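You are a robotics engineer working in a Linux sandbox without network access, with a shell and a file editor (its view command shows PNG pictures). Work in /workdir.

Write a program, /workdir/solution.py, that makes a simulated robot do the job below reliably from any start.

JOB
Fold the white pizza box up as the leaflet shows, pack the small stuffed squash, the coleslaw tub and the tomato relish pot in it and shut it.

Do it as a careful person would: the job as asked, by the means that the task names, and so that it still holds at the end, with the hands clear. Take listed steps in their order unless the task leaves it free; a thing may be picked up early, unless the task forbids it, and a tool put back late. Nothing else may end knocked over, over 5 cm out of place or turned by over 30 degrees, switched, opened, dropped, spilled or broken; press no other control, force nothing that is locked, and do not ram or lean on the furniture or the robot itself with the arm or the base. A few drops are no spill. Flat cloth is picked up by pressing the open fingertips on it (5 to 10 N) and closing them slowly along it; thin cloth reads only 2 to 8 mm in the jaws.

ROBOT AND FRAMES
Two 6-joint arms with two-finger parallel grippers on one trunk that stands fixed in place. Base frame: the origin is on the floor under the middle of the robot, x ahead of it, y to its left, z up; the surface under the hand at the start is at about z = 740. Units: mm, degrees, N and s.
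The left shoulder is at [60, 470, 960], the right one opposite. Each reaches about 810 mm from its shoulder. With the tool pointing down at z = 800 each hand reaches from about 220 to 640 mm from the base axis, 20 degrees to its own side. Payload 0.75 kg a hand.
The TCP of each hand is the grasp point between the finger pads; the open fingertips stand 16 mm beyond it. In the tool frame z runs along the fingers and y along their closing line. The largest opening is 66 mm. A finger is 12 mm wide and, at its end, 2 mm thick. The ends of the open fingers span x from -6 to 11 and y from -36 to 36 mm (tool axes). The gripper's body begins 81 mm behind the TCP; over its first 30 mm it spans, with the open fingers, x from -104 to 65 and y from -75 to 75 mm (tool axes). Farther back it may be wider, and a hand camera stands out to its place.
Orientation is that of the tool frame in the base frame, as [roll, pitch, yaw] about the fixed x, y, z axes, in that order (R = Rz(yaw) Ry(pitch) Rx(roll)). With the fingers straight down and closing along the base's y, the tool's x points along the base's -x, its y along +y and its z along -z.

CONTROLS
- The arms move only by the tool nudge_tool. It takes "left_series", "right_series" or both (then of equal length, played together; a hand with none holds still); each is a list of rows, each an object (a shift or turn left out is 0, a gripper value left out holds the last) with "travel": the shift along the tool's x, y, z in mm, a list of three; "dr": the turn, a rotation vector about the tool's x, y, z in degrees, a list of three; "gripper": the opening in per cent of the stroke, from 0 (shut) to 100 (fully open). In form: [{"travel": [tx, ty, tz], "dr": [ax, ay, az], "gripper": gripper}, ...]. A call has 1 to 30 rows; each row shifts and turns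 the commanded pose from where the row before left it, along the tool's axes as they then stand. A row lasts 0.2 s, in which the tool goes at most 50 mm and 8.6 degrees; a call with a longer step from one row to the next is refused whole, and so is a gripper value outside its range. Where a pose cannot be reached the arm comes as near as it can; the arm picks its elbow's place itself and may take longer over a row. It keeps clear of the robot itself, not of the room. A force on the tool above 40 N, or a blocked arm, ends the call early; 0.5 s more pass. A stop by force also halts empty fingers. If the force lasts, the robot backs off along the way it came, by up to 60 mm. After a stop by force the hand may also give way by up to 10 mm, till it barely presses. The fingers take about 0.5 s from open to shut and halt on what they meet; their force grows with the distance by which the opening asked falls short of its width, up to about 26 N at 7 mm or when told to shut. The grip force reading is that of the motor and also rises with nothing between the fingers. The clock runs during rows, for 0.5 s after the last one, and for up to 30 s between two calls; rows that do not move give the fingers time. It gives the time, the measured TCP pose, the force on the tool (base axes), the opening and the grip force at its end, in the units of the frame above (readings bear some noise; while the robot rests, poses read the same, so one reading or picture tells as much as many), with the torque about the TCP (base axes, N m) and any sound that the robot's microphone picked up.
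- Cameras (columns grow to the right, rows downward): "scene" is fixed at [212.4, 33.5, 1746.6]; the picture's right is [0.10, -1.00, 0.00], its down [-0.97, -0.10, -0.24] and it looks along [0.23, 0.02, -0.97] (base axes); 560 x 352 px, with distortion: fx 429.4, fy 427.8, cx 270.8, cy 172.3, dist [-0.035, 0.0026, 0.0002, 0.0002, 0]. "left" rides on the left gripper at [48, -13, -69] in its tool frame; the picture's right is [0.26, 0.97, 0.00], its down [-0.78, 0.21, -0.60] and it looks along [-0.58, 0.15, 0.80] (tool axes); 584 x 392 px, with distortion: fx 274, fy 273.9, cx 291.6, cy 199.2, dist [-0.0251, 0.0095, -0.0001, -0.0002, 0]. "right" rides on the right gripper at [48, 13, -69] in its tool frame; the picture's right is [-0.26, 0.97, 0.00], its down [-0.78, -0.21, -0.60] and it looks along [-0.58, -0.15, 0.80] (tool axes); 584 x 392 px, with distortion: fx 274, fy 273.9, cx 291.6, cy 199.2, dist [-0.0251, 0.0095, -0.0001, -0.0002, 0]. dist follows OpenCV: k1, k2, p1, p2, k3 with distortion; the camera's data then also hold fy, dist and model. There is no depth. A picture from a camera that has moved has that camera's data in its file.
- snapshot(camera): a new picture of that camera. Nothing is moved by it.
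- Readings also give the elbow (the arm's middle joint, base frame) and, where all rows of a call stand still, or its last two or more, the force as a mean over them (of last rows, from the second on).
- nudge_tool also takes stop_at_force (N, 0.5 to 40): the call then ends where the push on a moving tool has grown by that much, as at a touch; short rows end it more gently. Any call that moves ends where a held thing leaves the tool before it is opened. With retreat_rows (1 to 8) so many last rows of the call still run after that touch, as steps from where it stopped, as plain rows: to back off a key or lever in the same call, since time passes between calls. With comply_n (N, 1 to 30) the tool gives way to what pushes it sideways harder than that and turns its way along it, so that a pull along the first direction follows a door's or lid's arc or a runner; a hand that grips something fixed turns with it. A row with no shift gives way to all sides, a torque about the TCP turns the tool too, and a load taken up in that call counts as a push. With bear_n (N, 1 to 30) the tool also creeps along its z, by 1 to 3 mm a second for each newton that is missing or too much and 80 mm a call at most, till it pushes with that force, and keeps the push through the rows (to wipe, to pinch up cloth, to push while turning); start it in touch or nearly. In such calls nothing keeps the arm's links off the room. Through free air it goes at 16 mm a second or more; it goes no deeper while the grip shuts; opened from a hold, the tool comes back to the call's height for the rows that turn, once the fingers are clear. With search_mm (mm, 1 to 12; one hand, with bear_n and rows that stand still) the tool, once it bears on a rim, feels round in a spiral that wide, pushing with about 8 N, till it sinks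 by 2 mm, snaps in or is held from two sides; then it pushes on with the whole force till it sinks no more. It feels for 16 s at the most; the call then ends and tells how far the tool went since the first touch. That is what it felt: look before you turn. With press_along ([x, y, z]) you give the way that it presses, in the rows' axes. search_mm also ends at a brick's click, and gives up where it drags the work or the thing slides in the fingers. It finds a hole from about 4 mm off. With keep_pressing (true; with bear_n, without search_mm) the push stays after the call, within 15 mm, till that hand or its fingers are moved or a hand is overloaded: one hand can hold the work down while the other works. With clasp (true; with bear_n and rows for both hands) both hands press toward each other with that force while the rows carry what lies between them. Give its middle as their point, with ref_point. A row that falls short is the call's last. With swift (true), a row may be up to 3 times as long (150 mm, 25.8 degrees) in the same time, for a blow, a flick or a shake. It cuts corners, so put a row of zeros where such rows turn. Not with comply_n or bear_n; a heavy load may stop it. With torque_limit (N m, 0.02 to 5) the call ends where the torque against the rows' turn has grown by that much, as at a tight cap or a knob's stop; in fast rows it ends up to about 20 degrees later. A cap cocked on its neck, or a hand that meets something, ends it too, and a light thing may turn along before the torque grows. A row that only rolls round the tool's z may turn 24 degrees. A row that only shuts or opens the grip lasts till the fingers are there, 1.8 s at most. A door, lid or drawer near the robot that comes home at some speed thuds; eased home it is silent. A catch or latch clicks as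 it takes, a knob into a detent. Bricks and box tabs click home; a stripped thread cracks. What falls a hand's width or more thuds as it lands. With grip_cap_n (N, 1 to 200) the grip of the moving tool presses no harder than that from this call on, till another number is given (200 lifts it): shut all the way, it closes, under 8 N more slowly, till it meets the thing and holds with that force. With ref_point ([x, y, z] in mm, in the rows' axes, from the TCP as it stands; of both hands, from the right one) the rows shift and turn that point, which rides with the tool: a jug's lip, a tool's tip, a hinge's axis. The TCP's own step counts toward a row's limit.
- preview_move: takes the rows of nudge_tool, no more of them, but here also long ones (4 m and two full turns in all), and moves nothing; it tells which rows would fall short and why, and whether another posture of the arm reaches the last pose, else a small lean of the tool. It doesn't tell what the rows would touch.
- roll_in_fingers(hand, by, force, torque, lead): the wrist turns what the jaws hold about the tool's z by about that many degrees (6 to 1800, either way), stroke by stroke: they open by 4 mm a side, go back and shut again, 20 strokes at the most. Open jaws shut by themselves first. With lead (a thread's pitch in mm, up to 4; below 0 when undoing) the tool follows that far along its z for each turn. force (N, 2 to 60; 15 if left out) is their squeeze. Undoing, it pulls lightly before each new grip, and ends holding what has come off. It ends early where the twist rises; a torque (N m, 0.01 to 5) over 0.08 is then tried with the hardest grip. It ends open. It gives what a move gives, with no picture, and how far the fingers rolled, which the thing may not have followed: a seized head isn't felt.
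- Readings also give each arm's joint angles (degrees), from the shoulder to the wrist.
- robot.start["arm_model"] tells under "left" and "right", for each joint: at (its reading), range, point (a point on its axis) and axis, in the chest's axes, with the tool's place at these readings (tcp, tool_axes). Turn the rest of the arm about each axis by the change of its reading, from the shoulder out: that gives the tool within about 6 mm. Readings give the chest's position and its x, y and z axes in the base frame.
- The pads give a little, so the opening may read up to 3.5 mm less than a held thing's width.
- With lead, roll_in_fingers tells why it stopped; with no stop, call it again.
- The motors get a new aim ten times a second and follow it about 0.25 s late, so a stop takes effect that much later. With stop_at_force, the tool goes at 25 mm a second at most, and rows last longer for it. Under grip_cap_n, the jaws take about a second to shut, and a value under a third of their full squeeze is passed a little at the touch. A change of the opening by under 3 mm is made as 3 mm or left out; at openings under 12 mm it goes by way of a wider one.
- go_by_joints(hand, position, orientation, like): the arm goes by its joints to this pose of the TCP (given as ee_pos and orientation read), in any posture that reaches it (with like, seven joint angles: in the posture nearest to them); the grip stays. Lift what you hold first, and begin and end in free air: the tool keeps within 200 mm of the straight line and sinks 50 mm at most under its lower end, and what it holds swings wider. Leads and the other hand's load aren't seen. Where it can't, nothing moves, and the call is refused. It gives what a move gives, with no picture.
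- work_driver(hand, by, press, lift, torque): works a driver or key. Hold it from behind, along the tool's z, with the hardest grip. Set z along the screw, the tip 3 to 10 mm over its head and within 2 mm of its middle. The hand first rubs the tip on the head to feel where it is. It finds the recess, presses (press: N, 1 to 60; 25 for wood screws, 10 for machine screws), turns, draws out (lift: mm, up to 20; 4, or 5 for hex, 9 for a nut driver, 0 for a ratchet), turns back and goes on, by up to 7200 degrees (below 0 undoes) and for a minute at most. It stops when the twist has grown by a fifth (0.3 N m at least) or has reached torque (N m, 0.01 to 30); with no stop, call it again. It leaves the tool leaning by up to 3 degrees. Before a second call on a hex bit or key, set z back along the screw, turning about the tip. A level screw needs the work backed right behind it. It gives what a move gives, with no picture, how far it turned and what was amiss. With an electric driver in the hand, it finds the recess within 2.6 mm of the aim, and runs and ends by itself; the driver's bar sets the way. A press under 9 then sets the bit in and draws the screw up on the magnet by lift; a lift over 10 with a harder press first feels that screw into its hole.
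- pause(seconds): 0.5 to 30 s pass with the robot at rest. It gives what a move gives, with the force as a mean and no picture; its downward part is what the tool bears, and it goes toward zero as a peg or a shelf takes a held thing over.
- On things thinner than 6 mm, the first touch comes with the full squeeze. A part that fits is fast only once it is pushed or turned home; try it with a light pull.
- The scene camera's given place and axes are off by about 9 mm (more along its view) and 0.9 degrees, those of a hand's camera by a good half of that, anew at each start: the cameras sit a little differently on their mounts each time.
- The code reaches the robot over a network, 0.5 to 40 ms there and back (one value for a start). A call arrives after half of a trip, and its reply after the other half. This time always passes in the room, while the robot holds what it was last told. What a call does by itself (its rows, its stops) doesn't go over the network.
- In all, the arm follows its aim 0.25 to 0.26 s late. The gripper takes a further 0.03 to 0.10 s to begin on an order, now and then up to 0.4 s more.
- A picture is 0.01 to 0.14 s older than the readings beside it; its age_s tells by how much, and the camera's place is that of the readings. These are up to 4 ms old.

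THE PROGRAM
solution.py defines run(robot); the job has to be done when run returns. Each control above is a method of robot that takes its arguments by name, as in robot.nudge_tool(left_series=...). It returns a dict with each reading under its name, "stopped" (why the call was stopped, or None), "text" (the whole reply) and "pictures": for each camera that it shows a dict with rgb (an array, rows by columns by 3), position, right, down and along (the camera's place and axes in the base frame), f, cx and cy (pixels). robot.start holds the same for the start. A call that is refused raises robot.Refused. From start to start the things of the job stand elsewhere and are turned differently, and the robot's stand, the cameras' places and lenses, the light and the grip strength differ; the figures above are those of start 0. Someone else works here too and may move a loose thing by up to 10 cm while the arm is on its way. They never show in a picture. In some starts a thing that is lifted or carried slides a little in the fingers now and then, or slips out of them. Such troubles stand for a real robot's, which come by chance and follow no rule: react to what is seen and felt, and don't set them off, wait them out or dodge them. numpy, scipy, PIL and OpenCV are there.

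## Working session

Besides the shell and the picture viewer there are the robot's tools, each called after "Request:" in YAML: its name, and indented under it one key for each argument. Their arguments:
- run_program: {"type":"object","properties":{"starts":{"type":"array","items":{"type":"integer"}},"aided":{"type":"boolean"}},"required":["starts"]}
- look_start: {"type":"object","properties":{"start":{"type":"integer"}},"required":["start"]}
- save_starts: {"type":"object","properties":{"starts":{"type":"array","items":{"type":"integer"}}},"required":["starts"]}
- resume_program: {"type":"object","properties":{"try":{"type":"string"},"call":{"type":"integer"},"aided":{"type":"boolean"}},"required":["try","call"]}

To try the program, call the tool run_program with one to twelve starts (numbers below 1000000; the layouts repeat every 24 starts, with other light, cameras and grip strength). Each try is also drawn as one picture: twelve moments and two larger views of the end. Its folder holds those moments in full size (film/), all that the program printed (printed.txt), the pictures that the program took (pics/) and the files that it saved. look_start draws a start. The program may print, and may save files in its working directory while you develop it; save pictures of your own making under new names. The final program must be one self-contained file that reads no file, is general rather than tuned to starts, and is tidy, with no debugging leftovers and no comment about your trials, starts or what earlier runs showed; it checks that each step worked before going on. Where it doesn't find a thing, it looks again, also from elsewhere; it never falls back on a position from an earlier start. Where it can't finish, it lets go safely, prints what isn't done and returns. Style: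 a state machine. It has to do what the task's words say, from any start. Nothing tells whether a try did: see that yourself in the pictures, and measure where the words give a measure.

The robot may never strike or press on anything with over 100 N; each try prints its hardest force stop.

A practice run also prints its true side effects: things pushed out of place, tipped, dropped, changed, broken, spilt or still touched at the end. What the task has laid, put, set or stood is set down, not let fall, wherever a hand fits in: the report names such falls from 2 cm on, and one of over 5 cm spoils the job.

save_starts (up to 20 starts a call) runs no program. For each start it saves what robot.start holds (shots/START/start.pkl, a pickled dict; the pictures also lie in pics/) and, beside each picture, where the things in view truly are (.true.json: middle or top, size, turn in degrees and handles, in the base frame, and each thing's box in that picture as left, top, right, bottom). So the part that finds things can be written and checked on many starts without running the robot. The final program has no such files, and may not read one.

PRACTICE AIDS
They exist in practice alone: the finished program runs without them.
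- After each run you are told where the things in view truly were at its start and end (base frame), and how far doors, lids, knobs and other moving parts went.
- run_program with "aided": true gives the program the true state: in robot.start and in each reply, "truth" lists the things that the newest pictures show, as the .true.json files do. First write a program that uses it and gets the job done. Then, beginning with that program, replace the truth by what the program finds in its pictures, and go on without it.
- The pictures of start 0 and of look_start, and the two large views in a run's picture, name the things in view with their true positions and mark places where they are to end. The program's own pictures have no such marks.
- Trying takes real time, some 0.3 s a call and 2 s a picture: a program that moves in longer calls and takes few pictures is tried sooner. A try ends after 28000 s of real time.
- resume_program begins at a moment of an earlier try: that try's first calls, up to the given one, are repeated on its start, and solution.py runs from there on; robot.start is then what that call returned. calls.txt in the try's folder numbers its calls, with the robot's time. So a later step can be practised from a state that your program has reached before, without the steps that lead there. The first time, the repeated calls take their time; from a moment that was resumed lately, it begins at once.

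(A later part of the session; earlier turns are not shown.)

```bash
cd /workdir; ls; wc -l src/*
```

```text
build.sh
dev
last.sh
mk.sh
mont.py
pics
res.py
runs
seg.sh
shots
solution.py
src
start0
sum.py
v
    93 src/a_geom.py
   345 src/b_arm.py
   172 src/c_card.py
   262 src/d_see.py
   120 src/e_room.py
   354 src/f_work.py
   324 src/g_fold.py
   187 src/h_lid.py
   260 src/i_pack.py
   119 src/j_main.py
  2236 total
```

```bash
cd /workdir; cat src/a_geom.py src/b_arm.py
```

```text
"""Fold the pizza box, pack the food into it and shut it.

The box is followed with a hinged model that is fitted to the edges in the pictures.
The right hand folds, the left hand packs, and both tuck the lid's wings in.
Lengths are in mm, angles in degrees and forces in N.
"""
import collections
import copy
import itertools
from typing import NamedTuple

import cv2
import numpy as np
from scipy.optimize import least_squares
from scipy.sparse import csgraph, csr_matrix
from scipy.spatial import ConvexHull, cKDTree
from scipy.spatial.transform import Rotation

X, Y, Z = np.eye(3)
NOWHERE = np.zeros(3)
TABLE = 740.0


class Setback(Exception):
    """A step could not be carried out; it may be tried again."""


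# ---------------------------------------------------------------- geometry

def sind(a):
    return np.sin(np.radians(a))


def cosd(a):
    return np.cos(np.radians(a))


def atand(y, x):
    return np.degrees(np.arctan2(y, x))


def vec(*values):
    return np.array(values, float)


def norm(v):
    return np.linalg.norm(v, axis=-1)


def unit(v):
    return np.asarray(v, float) / norm(v)[..., None]


def wrap(a):
    return (a + 180) % 360 - 180


def turn(rotvec):
    return Rotation.from_rotvec(np.array(rotvec, float), degrees=True).as_matrix()


def rotvec(matrix):
    return Rotation.from_matrix(matrix).as_rotvec(degrees=True)


def about(axis, angle):
    """Rotation about the x, y or z axis (0, 1, 2) by an angle or an array of angles."""
    c, s = cosd(angle), sind(angle)
    i, j = (axis + 1) % 3, (axis + 2) % 3
    matrix = np.zeros(np.shape(c) + (3, 3))
    matrix[..., axis, axis] = 1
    matrix[..., i, i] = matrix[..., j, j] = c
    matrix[..., j, i], matrix[..., i, j] = s, -s
    return matrix


def squared_up(matrix):
    u, _, v = np.linalg.svd(matrix)
    return u @ v


def frame(along, closing):
    """Tool orientation with the fingers along one direction, closing along the other."""
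    z = unit(along)
    y = unit(np.asarray(closing, float) - z * (z @ closing))
    return np.column_stack([np.cross(y, z), y, z])


def lean(heading, tilt):
    """Tool orientation with the camera facing a heading and the fingers tilted toward it."""
    ahead = vec(cosd(heading), sind(heading), 0)
    return frame(ahead * sind(tilt) - Z * cosd(tilt), np.cross(Z, ahead))


# ---------------------------------------------------------------- arms

OPEN = 66.0
UPPER_ARM, FOREARM, HAND_LENGTH, ELBOW_OFFSET = 305.94, 300.0, 200.0, 11.31
SHOULDER = {1: vec(60, -470, 960), -1: vec(60, 470, 960)}
JOINT_LOW = vec(-174, -103, 25, -174, 8, -174)
JOINT_HIGH = vec(174, 69, 176, 174, 125, 174)
BACKLASH = vec(.14, .66, .4, .1, .2, .15)
COMPLIANCE = vec(.8, .17, .3, .6, .25, 1.5)  # degrees per N m
PLATFORM_FRONT, PLATFORM_TOP = 172.0, 842.0
HULL = np.array([(x, y * s, z) for x, y, z in [(3, 36, 15), (0, 49, -30), (0, 58, -55), (0, 76, -81), (40, 53, -81),
                                                (57, 10, -81), (-40, 53, -81), (-104, 35, -105), (-104, 35, -160),
                                                (70, 50, -160)] for s in (-1, 1)], float)


def off_platform(points):
    """How far points are from the platform that the robot stands on."""
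    return np.maximum(points[..., 0] - PLATFORM_FRONT, 3 * (points[..., 2] - PLATFORM_TOP))


def fingertip(finger, width):
    """End of a finger (+1 or -1 along the tool's y, 0 midway) in the tool frame."""
    return vec(3.1, finger * width / 2, 14.6)


def nominal_mount(side):
    """Place and axes (right, down, along) of a hand's camera in the tool frame."""
    axes = np.array([[-.259 * side, .966, 0], [-.776, -.208 * side, -.596], [-.576, -.154 * side, .803]])
    return vec(48, 13 * side, -69), squared_up(axes.T)


class Way(NamedTuple):
    """A waypoint: where a fingertip is to be, and how the hand stands and pushes there."""
    point: np.ndarray
    axes: np.ndarray
    width: float = OPEN
    finger: int = 0
    push: np.ndarray = NOWHERE
    grip: float = None  # the opening to ask for, where it is less than the width held

    def tcp(self):
        return self.point - self.axes @ fingertip(self.finger, self.width)

    def shifted(self, by):
        return self._replace(point=self.point + by)

    def placed(self, box):
        """This waypoint of the box's frame in the room."""
        return self._replace(point=box.at(*self.point), axes=box.axes @ self.axes, push=box.axes @ self.push)


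def forward(side, joints):
    q = np.moveaxis(joints, -1, 0)
    waist = about(2, side * q[0])
    elbow = SHOULDER[side] + UPPER_ARM * (waist @ about(1, q[1] + ELBOW_OFFSET))[..., 2]
    forearm = waist @ about(1, q[1] + q[2])
    axes = forearm @ about(2, side * q[3]) @ about(1, q[4]) @ about(2, side * q[5])
    return elbow + FOREARM * forearm[..., 2] + HAND_LENGTH * axes[..., 2], axes


def inverse(side, tcp, axes):
    """Joint angles for a pose or an array of poses; out of reach, the elbow comes out straight."""
    wrist = tcp - HAND_LENGTH * axes[..., 2] - SHOULDER[side]
    waist = atand(wrist[..., 1], wrist[..., 0])
    c = np.clip((norm(wrist) ** 2 - UPPER_ARM ** 2 - FOREARM ** 2) / (2 * UPPER_ARM * FOREARM), -1, 1)
    bend = np.degrees(np.arccos(c))
    upper = atand(norm(wrist[..., :2]), wrist[..., 2]) - atand(FOREARM * sind(bend), UPPER_ARM + FOREARM * c)
    m = np.swapaxes(about(2, waist) @ about(1, upper + bend), -1, -2) @ axes
    return np.stack([side * waist, upper - ELBOW_OFFSET, bend + ELBOW_OFFSET,
                     side * atand(m[..., 1, 2], m[..., 0, 2]),
                     np.degrees(np.arccos(np.clip(m[..., 2, 2], -1, 1))),
                     side * atand(m[..., 2, 1], -m[..., 2, 0])], -1)


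def sag(side, q, push):
    """How far the joints must be driven on for the fingertips to push with this force."""
    tcp = forward(side, q)[0]
    levers = np.array([forward(side, q + step)[0] - tcp for step in np.eye(6) * .01])
    return COMPLIANCE * (levers @ push) / 1000 / np.radians(.01)


class Aim(NamedTuple):
    """What a hand has been told."""
    joints: np.ndarray
    sent: tuple
    width: float
    grip: float
    play: np.ndarray = np.zeros(6)
    sag: np.ndarray = np.zeros(6)
    push: np.ndarray = NOWHERE


class Hand:
    """One arm: its readings, its calibration and the rows that take it along waypoints."""

    def __init__(self, name, reading):
        self.name = name
        self.side = 1 if name == "right" else -1
        self.camera = nominal_mount(self.side)
        self.offsets, self.shift = np.zeros(6), NOWHERE
        self.calibrated = False
        self.amends, self.twist = NOWHERE, np.eye(3)  # what the last picture or touch adds to the calibration
        self.caution = 0  # reach that is given up after moves have fallen short
        self.read(reading)
        self.restart()

    def read(self, reading):
        self.reading = (vec(*reading[self.name + "_ee_pos"]),
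                        Rotation.from_euler("xyz", reading[self.name + "_orientation"], degrees=True).as_matrix())
        self.opening = reading[self.name + "_opening"]
        self.force = vec(*reading[self.name + "_contact_force"])
        self.joints = inverse(self.side, *self.reading)

    def restart(self):
        """After a stop the robot takes the measured pose as its command."""
        self.aim = Aim(self.joints, self.reading, self.opening, self.opening)
        self.bias, self.bias_gain = np.zeros(6), np.ones(6)

    def pose(self, joints=None):
        tcp, axes = forward(self.side, (self.joints if joints is None else joints) + self.offsets)
        return tcp + self.shift + self.amends, self.twist @ axes

    def solve(self, tcp, axes):
        return inverse(self.side, tcp - self.shift - self.amends, self.twist.T @ axes) - self.offsets

    def spare(self, tcps, axes):
        """About how many mm the joints have to spare along a row of poses, or along each of many rows."""
        q = self.solve(tcps, axes)
        read_tcps, read_axes = forward(self.side, q)
        spare = np.minimum(np.minimum(q - JOINT_LOW, JOINT_HIGH - q) * [3, 6, 1.7, 2, 2, 2],
                           off_platform(read_tcps[..., None, :] + HULL @ np.swapaxes(read_axes, -1, -2)).min(-1)[..., None] - 2)
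        return spare.min((-2, -1)) - self.caution - 500 * (np.abs(np.diff(q, axis=-2)).max((-2, -1), initial=0) > 150)

    def within_reach(self, way):
        """The waypoint, drawn toward the shoulder as far as the arm's length demands."""
        inward = unit((SHOULDER[self.side] - way.point) * [1, 1, 0])
        nearer = (way.shifted(inward * by) for by in range(0, 150, 6))
        return next((near for near in nearer if self.solve(near.tcp(), near.axes)[2] > JOINT_LOW[2] + 2), way)

    def raised(self, by):
        """The hand has turned out to be so much higher than was thought."""
        self.amends = self.amends + Z * by

    def tip(self, finger=0):
        tcp, axes = self.pose()
        return tcp + axes @ fingertip(finger, self.opening)

    def here(self):
        """The present aim as a waypoint."""
        tcp, axes = self.pose(self.aim.joints)
        return Way(tcp + axes @ fingertip(0, self.aim.width), axes, self.aim.width,
                   grip=self.aim.grip if self.aim.grip < self.aim.width - 3 else None)

    def calibrate(self, sightings, box, known):
        """Fit the joints' offsets to pairs of joint readings and fits of a box that lay still. Returns that box.

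        Unless its place is known, it is taken to lie where the readings put it on average.
        """
        relative = [(fit.box.local(fit.view.pivot), fit.box.axes.T @ fit.view.axes @ self.camera[1].T, 1 / max(fit.blur, 1.5))
                    for _, fit in sightings]
        read = np.mean([forward(self.side, joints)[0] for joints, _ in sightings], 0)

        def misfit(x):
            there, poses = box.moved(x[9:11], x[11]), [forward(self.side, joints + x[:6]) for joints, _ in sightings]
            errors = [weight * np.append(there.at(*tcp) - pose[0] - x[6:9], 3 * rotvec(there.axes @ axes @ pose[1].T))
                      for (tcp, axes, weight), pose in zip(relative, poses)]
            away = np.mean([tcp for tcp, _ in poses], 0) + x[6:9] - read
            return np.concatenate([*errors, x[:6] / [1.5, 3, 3, 3, 3, 4], x[6:9] / 20, x[9:] * [1, 1, 4] if known else away[:2]])

        result = least_squares(misfit, np.zeros(12), loss="soft_l1", f_scale=1.5)
        if np.sqrt(np.mean(result.fun[:6 * len(sightings)] ** 2)) > 2.5:
            raise Setback(f"the {self.name} camera's pictures disagree")
        self.offsets, self.shift, self.calibrated = result.x[:6], result.x[6:9], True
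        self.amends, self.twist = NOWHERE, np.eye(3)
        return box.moved(result.x[9:11], result.x[11])

    def learn_bias(self):
        """At rest in free air, what the joints fall short by is added to later commands."""
        if norm(self.force) < 9:
            taken_up = np.abs(self.aim.play) > .95 * BACKLASH
            self.bias = self.bias + taken_up * self.bias_gain * (self.aim.joints - self.joints)
            self.bias_gain = np.where(taken_up, .6, self.bias_gain)

    def settle(self, push):
        """Take the pose that the hand has got to as its aim, and what it was told beyond that as this push."""
        self.aim = self.aim._replace(joints=self.joints, push=push, sag=sag(self.side, self.joints, push))
        self.bias = inverse(self.side, *self.aim.sent) - self.joints - self.aim.play - self.aim.sag

    def rows(self, ways, step, swing):
        """Rows for the waypoints, each with the aim that holds after it."""
        aim, due, rows = self.aim, self.aim.grip, []
        for way in ways:
            start, (tcp, axes) = aim, self.pose(aim.joints)
            spin, point = rotvec(axes.T @ way.axes), tcp + axes @ fingertip(way.finger, aim.width)
            loaded = np.any(way.push) or np.any(aim.push)
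            count = max(norm(way.tcp() - tcp) / step, norm(spin) / swing, norm(way.push - aim.push) / 7,
                        abs(way.width - aim.width) / (11 if loaded else OPEN), 1)
            count = int(np.ceil(count - 1e-6))
            for u in np.arange(1, count + 1) / count:
                target = Way(point + u * (way.point - point), axes @ turn(spin * u),
                             start.width + u * (way.width - start.width), way.finger,
                             (1 - u) * start.push + u * way.push)
                row, aim = self._row(aim, target)
                aim = self._with_grip(row, aim, due if way.grip is None else way.grip, 3)
                due = target.width if way.grip is None else way.grip
                rows.append((row, aim))
        row = {"travel": [0, 0, 0]}
        aim = self._with_grip(row, aim, due, 2)
        return rows + [(row, aim)] * ("gripper" in row)

    def _row(self, aim, way):
        """One row, with the joints' play and sag under the push added to the command."""
        q = self.solve(way.tcp(), way.axes)
        beyond = np.maximum(JOINT_LOW - q, q - JOINT_HIGH)
        if np.any((beyond > 0) & (beyond > np.maximum(JOINT_LOW - aim.joints, aim.joints - JOINT_HIGH) + .2)):
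            raise Setback(f"the {self.name} arm does not reach there")
        give = sag(self.side, q, way.push) if np.any(way.push) else np.zeros(6)
        play = np.clip(aim.play + 1.5 * (q - aim.joints), -BACKLASH, BACKLASH)
        play = np.clip(play + 1.5 * (give - aim.sag), -BACKLASH, BACKLASH)
        tcp, axes = forward(self.side, q + give + play + self.bias)
        sent_tcp, sent_axes = aim.sent
        travel, spin = sent_axes.T @ (tcp - sent_tcp), rotvec(sent_axes.T @ axes)
        excess = max(1, norm(spin) / 8.5, norm(travel) / 49)
        travel, spin = travel / excess, spin / excess
        sent = sent_tcp + sent_axes @ travel, sent_axes @ turn(spin)
        return {"travel": travel.tolist(), "dr": spin.tolist()}, Aim(q, sent, way.width, aim.grip, play, give, way.push)

    @staticmethod
    def _with_grip(row, aim, opening, least):
        opening = OPEN if opening > OPEN - 3.5 else max(opening, 0)
        if abs(opening - aim.grip) < least:
            return aim
        row["gripper"] = float(100 * opening / OPEN)
        return aim._replace(grip=opening)


class Body:
    """Both hands and the robot's calls."""

    def __init__(self, robot):
        self.robot = robot
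        self.left, self.right = Hand("left", robot.start), Hand("right", robot.start)
        self.hands = {-1: self.left, 1: self.right}
        self.heard = ""

    def _take(self, reply):
        for hand in self.hands.values():
            hand.read(reply)
        self.heard += "".join(line for line in reply["text"].splitlines() if line.startswith("heard"))

    def wait(self, seconds):
        self._take(self.robot.pause(seconds=seconds))

    def picture(self, camera):
        return self.robot.snapshot(camera=camera)["pictures"][camera]

    def go(self, paths, step=35, swing=8, free=False, **options):
        """Take each hand along its waypoints; tells whether the move ran to its end."""
        series = {hand: hand.rows(ways, step, swing) for hand, ways in paths.items()}
        length = max(map(len, series.values()))
        for rows in series.values():
            rows += [({"travel": [0, 0, 0]}, rows[-1][1])] * (length - len(rows))
        for first in range(0, length, 30):
            parts = {hand: rows[first:first + 30] for hand, rows in series.items()}
            reply = self.robot.nudge_tool(**{hand.name + "_series": [row for row, _ in rows]
                                             for hand, rows in parts.items()}, **options)
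            self._take(reply)
            for hand, rows in parts.items():
                hand.aim = rows[-1][1]
            fell_short = "out of reach" in reply["text"]
            if reply["stopped"] or fell_short:
                for hand in parts:
                    hand.restart()
                    hand.caution += 4 * fell_short
                if fell_short:
                    raise Setback("a move fell short")
                return False
        if free:
            for hand in series:
                hand.learn_bias()
        return True

    def move(self, hand, ways, **options):
        return self.go({hand: ways}, **options)

    def bear(self, hand, ways, each=3, **options):
        """Waypoints under load, a few to a call, with the robot keeping up the downward push."""
        for first in range(0, len(ways), each):
            part = ways[first:first + each]
            press = -part[-1].push[2]
            keep = {"bear_n": float(press - 4), "press_along": (-part[len(part) // 2].axes[2]).tolist()}
            if not self.move(hand, part, swing=6, **(keep if press >= 18 and hand.aim.push[2] < -12 else {}), **options):
                return False
        return True

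    def glide(self, hand, ways, **options):
        """A move through free air, which nothing should stop."""
        if not self.move(hand, ways, free=True, **options):
            raise Setback(f"the {hand.name} hand met something")

    def home_in(self, hand, ways, within=1.5, **options):
        """Glide along the waypoints and take out what the hand then stands beside the last one."""
        self.glide(hand, ways, **options)
        for _ in range(2):
            if norm((hand.pose()[0] - ways[-1].tcp()) * [1, 1, .5]) > within and norm(hand.force) < 9:
                hand.bias = hand.bias + .8 * (hand.aim.joints - hand.joints)
                self.move(hand, ways[-1:])

    def route(self, hand, way, height):
        """Waypoints up to a height above the table, over by the joints, and down to the waypoint."""
        start = hand.here()
        ends = [hand.within_reach(w.shifted(Z * max(0, TABLE + height - w.point[2]))) for w in (start, way)]
        first, last = (np.clip(hand.solve(w.tcp(), w.axes), JOINT_LOW + 1, JOINT_HIGH - 1) for w in ends)
        ways = []
        for u in np.linspace(0, 1, int(np.abs(last - first).max() / 20) + 2):
            tcp, axes = hand.pose(first + u * (last - first))
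            point = tcp + axes @ fingertip(0, 0)
            point[2] = max(point[2], min(ends[0].point[2], ends[1].point[2]) - 5)
            ways.append(hand.within_reach(start._replace(point=point, axes=axes)))
        return ways + [way]

    def travel(self, hand, way, height=80):
        if norm(hand.tip(way.finger) - way.point) > 60:
            hand.amends, hand.twist = NOWHERE, np.eye(3)
        self.glide(hand, self.route(hand, way, height) + [way], step=45)

    def park(self, hands, height):
        """Draw hands back in front of their shoulders, clear of the work and of the scene camera's view."""
        spots = {hand: Way(vec(330, -540 * hand.side, 990), lean(0, 0)) for hand in hands}
        paths = {hand: self.route(hand, way, height) for hand, way in spots.items() if norm(hand.tip() - way.point) > 40}
        if paths and not self.go(paths, step=45, free=True):
            raise Setback("a hand met something")

    def let_go(self):
        """Open the hands that are down at the work and draw them up out of it."""
        for hand in self.hands.values():
            way = hand.here()._replace(grip=None)
            if way.point[2] < TABLE + 230:
                opened = way._replace(width=min(OPEN, hand.opening + 25))
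                back = opened.shifted(-30 * way.axes[:, 2])
                try:
                    self.move(hand, [opened, opened, back, back.shifted(Z * 70), back.shifted(Z * 70)._replace(width=OPEN)], step=20)
                except (Setback, self.robot.Refused):
                    hand.restart()
```

```bash
cd /workdir; cat src/c_card.py src/e_room.py
```

```text
# ---------------------------------------------------------------- the box

CARD = 2.8
SIDE_X, WALL_Y, EAR_Y, WALL = 101.5, 86.6, 83.3, 49.0
LID_X, LID_LENGTH = 97.3, 163.1
(BASE, NEAR_SIDE, FAR_SIDE, NEAR_FRONT_EAR, FAR_FRONT_EAR, NEAR_BACK_EAR, FAR_BACK_EAR,
 FRONT, TOP, INNER, BACK, LID, NEAR_WING, FAR_WING, FLAP) = range(15)
SIDES = {-1: NEAR_SIDE, 1: FAR_SIDE}
WINGS = {-1: NEAR_WING, 1: FAR_WING}
EARS = {(-1, 1): NEAR_FRONT_EAR, (1, 1): FAR_FRONT_EAR, (-1, -1): NEAR_BACK_EAR, (1, -1): FAR_BACK_EAR}


class Panel(NamedTuple):
    """A panel of the flat blank: x points away from the robot and y to the front wall."""
    parent: int
    crease: np.ndarray
    out: np.ndarray
    outline: np.ndarray


def blank():
    def panel(parent, crease, out, outline, sx=1):
        flip = vec(sx, 1, 1)
        return Panel(parent, vec(*crease, CARD / 2) * flip, out * flip, (np.array(outline) * flip[:2])[::sx])

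    def strip(near, near_y, far, far_y):
        return [(near, near_y), (far, far_y), (-far, far_y), (-near, near_y)]

    def pair(parent, crease, out, outline):
        return [panel(parent[sx] if isinstance(parent, dict) else parent, crease, out, outline, sx)
                for sx in (-1, 1)]

    return [
        panel(BASE, (0, 0), X, strip(SIDE_X, -WALL_Y, SIDE_X, WALL_Y)),
        *pair(BASE, (SIDE_X, 0), X, [(SIDE_X, -EAR_Y), (150.1, -EAR_Y), (150.1, EAR_Y), (SIDE_X, EAR_Y)]),
        *pair(SIDES, (126, EAR_Y), Y, [(104.4, EAR_Y), (148.2, EAR_Y), (148.2, 122), (138.2, 142.4), (104.4, 142.4)]),
        *pair(SIDES, (126, -EAR_Y), -Y,
              [(104.4, -140.1), (138.3, -140.1), (148.2, -120), (148.2, -EAR_Y), (104.4, -EAR_Y)]),
        panel(BASE, (0, WALL_Y), Y, strip(SIDE_X, WALL_Y, SIDE_X, 135.6)),
        panel(FRONT, (0, 135.6), Y, strip(98.5, 135.6, 98.1, 142.4)),
        panel(TOP, (0, 142.4), Y, strip(98.1, 142.4, 95.7, 188.6)),
        panel(BASE, (0, -WALL_Y), -Y, strip(SIDE_X, -135.6, SIDE_X, -WALL_Y)),
        panel(BACK, (0, -135.6), -Y, strip(LID_X, -298.7, LID_X, -135.6)),
        *pair(LID, (LID_X, -232), X, [(LID_X, -292), (137.5, -276), (137.5, -186.5), (128.5, -169.5), (121, -158),
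                                      (113, -149.5), (105, -144.5), (LID_X, -142.6)]),
        panel(LID, (0, -298.7), -Y, strip(80.4, -339.2, 92, -298.7))]


PANELS = blank()
TABS = [np.array([(39, 188.6), (73, 188.6), (73, 191.5), (39, 191.5)])[::sx] * (sx, 1) for sx in (-1, 1)]
SLOTS = [np.array([(38, 77), (38, 81.5), (74, 81.5), (74, 77)])[::sx] * (sx, 1) for sx in (-1, 1)]


def carried_by():
    """Which panels (rows) each crease (columns) carries."""
    table = np.eye(len(PANELS))
    for index, panel in enumerate(PANELS):
        table[index] = np.maximum(table[index], table[panel.parent])
    table[:, BASE] = 0
    return table


CARRIED = carried_by()


class Box(NamedTuple):
    """Where the box lies, how far each crease is bent, and how well that is known."""
    centre: np.ndarray
    yaw: float
    angles: np.ndarray = np.zeros(len(PANELS))
    doubts: np.ndarray = np.full(len(PANELS), .7)

    @property
    def axes(self):
        return about(2, self.yaw)

    def at(self, *point):
        return self.centre + self.axes @ vec(*point)

    def local(self, point):
        return (point - self.centre) @ self.axes

    def bent(self, panel, angle, doubt):
        angles, doubts = self.angles.copy(), self.doubts.copy()
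        angles[panel], doubts[panel] = angle, doubt
        return self._replace(angles=angles, doubts=doubts)

    def moved(self, shift, spin=0, pivot=None):
        pivot = self.centre if pivot is None else vec(*pivot[:2], TABLE)
        centre = pivot + about(2, spin) @ (self.centre - pivot) + vec(*shift[:2], 0)
        return self._replace(centre=centre, yaw=self.yaw + spin)

    def frames(self):
        """Origin and axes that take each panel from the flat blank to where it is."""
        bends = turn(np.cross([panel.out for panel in PANELS], Z) * self.angles[:, None])
        origins, axes = [self.centre], [self.axes]
        for panel, bend in zip(PANELS[1:], bends[1:]):
            origins.append(origins[panel.parent] + axes[panel.parent] @ (panel.crease - bend @ panel.crease))
            axes.append(axes[panel.parent] @ bend)
        return np.array(origins), np.array(axes)


class Sheet:
    """The card as convex plates, with points along their edges and across their faces."""

    PLANES = 10

    def __init__(self):
        plates = list(enumerate(panel.outline for panel in PANELS)) + [(INNER, tab) for tab in TABS]
        self.owner = np.array([index for index, _ in plates])
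        planes, marks, spots = [], [], []
        for index, outline in plates:
            sides = []
            for a, b in self._sides(outline):
                crease = self._crease(index, a, b)
                out = np.cross(unit(b - a), Z)
                sides.append((*out, out @ a, crease is None))
                for point in self._along(a, b):
                    marks.append((index, BASE, *point, *unit(b - a)))
                    if crease != index:
                        marks.append((index, crease or BASE, *(point + CARD * Z), *unit(b - a)))
            planes.append(([(*Z, CARD, 0), (*-Z, 0, 0)] + sides * 2)[:self.PLANES])
            middle = outline.mean(0)
            spots += [(index, *(middle + share * (corner - middle)), CARD / 2)
                      for corner in outline for share in (.4, .8) if np.ptp(outline, axis=0).min() > 20]
        self.first_slot = len(marks)
        marks += [(BASE, BASE, *(point + CARD * Z), *unit(b - a))
                  for slot in SLOTS for a, b in self._sides(slot) for point in self._along(a, b)]
        planes, marks, spots = np.array(planes), np.array(marks), np.array(spots)
        self.normals, self.offsets, self.cut = planes[..., :3], planes[..., 3], planes[..., 4] > 0
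        self.panel, self.valley = marks[:, 0].astype(int), marks[:, 1].astype(int)
        self.points, self.tangents = marks[:, 2:5], marks[:, 5:]
        self.spot_panel, self.spots = spots[:, 0].astype(int), spots[:, 1:]

    @staticmethod
    def _sides(outline):
        corners = np.column_stack([outline, np.zeros(len(outline))])
        return zip(corners, np.roll(corners, -1, 0))

    @staticmethod
    def _along(a, b):
        count = int(round(norm(b - a) / 8))
        return [a + (b - a) * (k + .5) / count for k in range(count)]

    @staticmethod
    def _crease(index, a, b):
        """The panel whose crease runs along this side, if any."""
        for other, panel in enumerate(PANELS):
            if other != BASE and index in (other, panel.parent):
                if max(abs((end - panel.crease) @ panel.out) for end in (a, b)) < .1:
                    return other
        return None

    def shades(self, frames, eye, rays):
        """How far each ray goes until it meets card, and about how dark the card looks there."""
        origins, axes = frames[0][self.owner], frames[1][self.owner]
        normals = np.einsum("kij,kmj->kmi", axes, self.normals)
        room = self.offsets - np.einsum("kmi,ki->km", normals, eye - origins)
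        rate = np.einsum("kmi,ni->mkn", normals.astype("f4"), rays.astype("f4"), optimize=True) + np.float32(1e-9)
        reach = room.T[..., None].astype("f4") / rate
        entries = np.where(rate < 0, reach, np.float32(-1))
        entry = entries.max(0)
        entry[(entry > np.where(rate > 0, reach, np.float32(1e9)).min(0)) | (entry < 0)] = 1e9
        plate, each = entry.argmin(0), np.arange(len(rays))
        plane = entries[:, plate, each].argmax(0)
        upward = normals[plate, np.minimum(plane, 1), 2]
        return entry[plate, each], np.where(self.cut[plate, plane], 1.3, np.minimum(.55 * (1 - upward), .75))


SHEET = Sheet()


# ---------------------------------------------------------------- the room

def outline_of(box, every=9):
    """Points along the panels' edges, in the box's own frame."""
    origins, axes = box._replace(centre=NOWHERE, yaw=0).frames()
    panel = SHEET.panel[::every]
    return origins[panel] + np.einsum("nij,nj->ni", axes[panel], SHEET.points[::every])


def hull_of(way):
    """Points on the outside of a hand that stands at a waypoint."""
    narrowing = np.sign(HULL[:, 1]) * (HULL[:, 2] > -60) * (OPEN - way.width) / 2
    return way.tcp() + (HULL - np.outer(narrowing, Y)) @ way.axes.T


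def gap(way, points):
    """About how near a hand that stands at a waypoint comes to any of these points."""
    hull, lens = hull_of(way), way.tcp() + np.array([(66, 28, -66), (66, -28, -66)]) @ way.axes.T
    parts = hull[HULL[:, 2] >= -81], np.vstack([hull[HULL[:, 2] <= -81], lens])
    faces = [ConvexHull(part).equations for part in parts]
    return min((points @ face[:, :3].T + face[:, 3]).max(1).min() for face in faces)


class Places(NamedTuple):
    """Many places for the box at once."""
    centres: np.ndarray
    yaws: np.ndarray

    @classmethod
    def of(cls, *boxes):
        return cls(np.array([box.centre for box in boxes]), vec(*(box.yaw for box in boxes)))

    @classmethod
    def around(cls, box, turned):
        """A grid of places on the table, the first of which is the box's own."""
        def line(own, pitch, low, high):
            return [*np.arange(own, max(high, own + 1), pitch), *np.arange(own - pitch, low, -pitch)]

        x, y, yaw = np.array(list(itertools.product(line(box.centre[0], 12, 295, 545), line(box.centre[1], 20, -440, 55),
                                                    line(box.yaw, 10, -105, 45) if turned else [box.yaw]))).T
        return cls(np.column_stack([x, y, np.full(len(x), TABLE)]), yaw)

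    def some(self, which):
        return Places(self.centres[which], self.yaws[which])

    def neighbours(self):
        """The pairs of places that lie next to each other, and how far apart they are."""
        spots = np.column_stack([self.centres[:, :2], self.yaws])
        a, b = cKDTree(spots / (12, 20, 10)).query_pairs(1.8, output_type="ndarray").T
        return a, b, norm((spots[a] - spots[b]) * (1, 1, 3))

    def at(self, points):
        return self.centres[:, None] + np.asarray(points, float) @ about(2, -self.yaws)


class Room:
    """A map of the table top: its near edge, the tall leaflet, and all else that is not bare."""

    CELL = 4
    CORNER = vec(0, -1100)
    SHAPE = 260, 460

    def __init__(self, box, views):
        cells = self.CORNER + self.CELL * np.moveaxis(np.indices(self.SHAPE), 0, -1)
        cells = np.dstack([cells, np.full(self.SHAPE, TABLE)])
        bare, white, card = np.zeros((3, *self.SHAPE), "u1")
        for panel in PANELS:
            corners = np.array([box.at(*corner, 0)[:2] for corner in panel.outline])
            cv2.fillConvexPoly(card, np.int32((corners - self.CORNER) / self.CELL + .5)[:, ::-1], 1)
        for view in views:
            pixels, steep = view.pixels(cells), unit(view.eye - cells)[..., 2] > .35
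            green = cv2.erode((view.green > .55).astype("f4") * (1 - view.hidden), np.ones((3, 3), "u1"))
            bright = (view.channels[0] < -np.log(110) / .3) * (1 - view.hidden)
            bare |= steep & (view.sample(green, pixels) > .5)
            white |= steep & (view.sample(bright, pixels) > .5)
        self.edge = self.CORNER[0] + self.CELL * np.argmax(bare.sum(1) > 25)
        clear = bare | self._morph(card, cv2.MORPH_DILATE, 20) | (cells[..., 0] < self.edge + 8)
        things = self._morph(1 - self._morph(clear, cv2.MORPH_CLOSE, 28), cv2.MORPH_CLOSE, 20)
        white = self._morph(self._morph(white & things, cv2.MORPH_CLOSE, 12), cv2.MORPH_OPEN, 76)
        count, labels = cv2.connectedComponents(white)
        tall = np.zeros(self.SHAPE, "u1")
        if count > 1:
            sheet = cv2.findNonZero((labels == 1 + np.bincount(labels.ravel())[1:].argmax()).astype("u1"))
            tall = things & self._morph(cv2.fillConvexPoly(tall, cv2.convexHull(sheet), 1), cv2.MORPH_DILATE, 76)
        self.tall, self.low = self._distance(tall), self._distance(things & (1 - tall))

    def _morph(self, mask, operation, size):
        return cv2.morphologyEx(mask, operation, cv2.getStructuringElement(cv2.MORPH_ELLIPSE, (size // self.CELL,) * 2))

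    def _distance(self, mask):
        """Distance from the marked cells, below zero among them."""
        outside, inside = (np.minimum(cv2.distanceTransform(m, cv2.DIST_L2, 5), 200) for m in (1 - mask, mask))
        return self.CELL * (outside - inside)

    def clearance(self, points, low=True):
        """How far points are from the robot's platform, from the leaflet, which leans back, and from low things."""
        row, column = (np.clip(((points[..., k] - self.CORNER[k]) / self.CELL + .5).astype("i4"), 0, self.SHAPE[k] - 1)
                       for k in (0, 1))
        height = points[..., 2] - TABLE
        room = np.minimum(off_platform(points) + 6, self.tall[row, column] + .3 * height)
        return np.minimum(room, np.maximum(self.low[row, column], 2 * (height - 50)) + 10) if low else room

    def leeway(self, hand, ways, places, low=True):
        """For each place of the box, the mm that a hand has to spare along these waypoints of the box's frame."""
        spare = hand.spare(places.at([way.tcp() for way in ways]),
                           about(2, places.yaws)[:, None] @ np.array([way.axes for way in ways]))
        for way in ways:
            spare = np.minimum(spare, self.clearance(places.at(hull_of(way)), low).min(1) + 8)
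        return spare

    def footing(self, points, places):
        """For each place of the box, how far from the table's near edge these points of its frame lie."""
        return places.at(points)[..., 0].min(1) - self.edge

    def berth(self, box, places):
        """For each place, the mm that the box has to spare; its flaps may overhang the table's near edge."""
        floor = [(x * SIDE_X, y * WALL_Y, 0) for x in (-1, 1) for y in (-1, 1)]
        return np.minimum(self.clearance(places.at(outline_of(box))).min(1) + 5, self.footing(floor, places) + 40)
```

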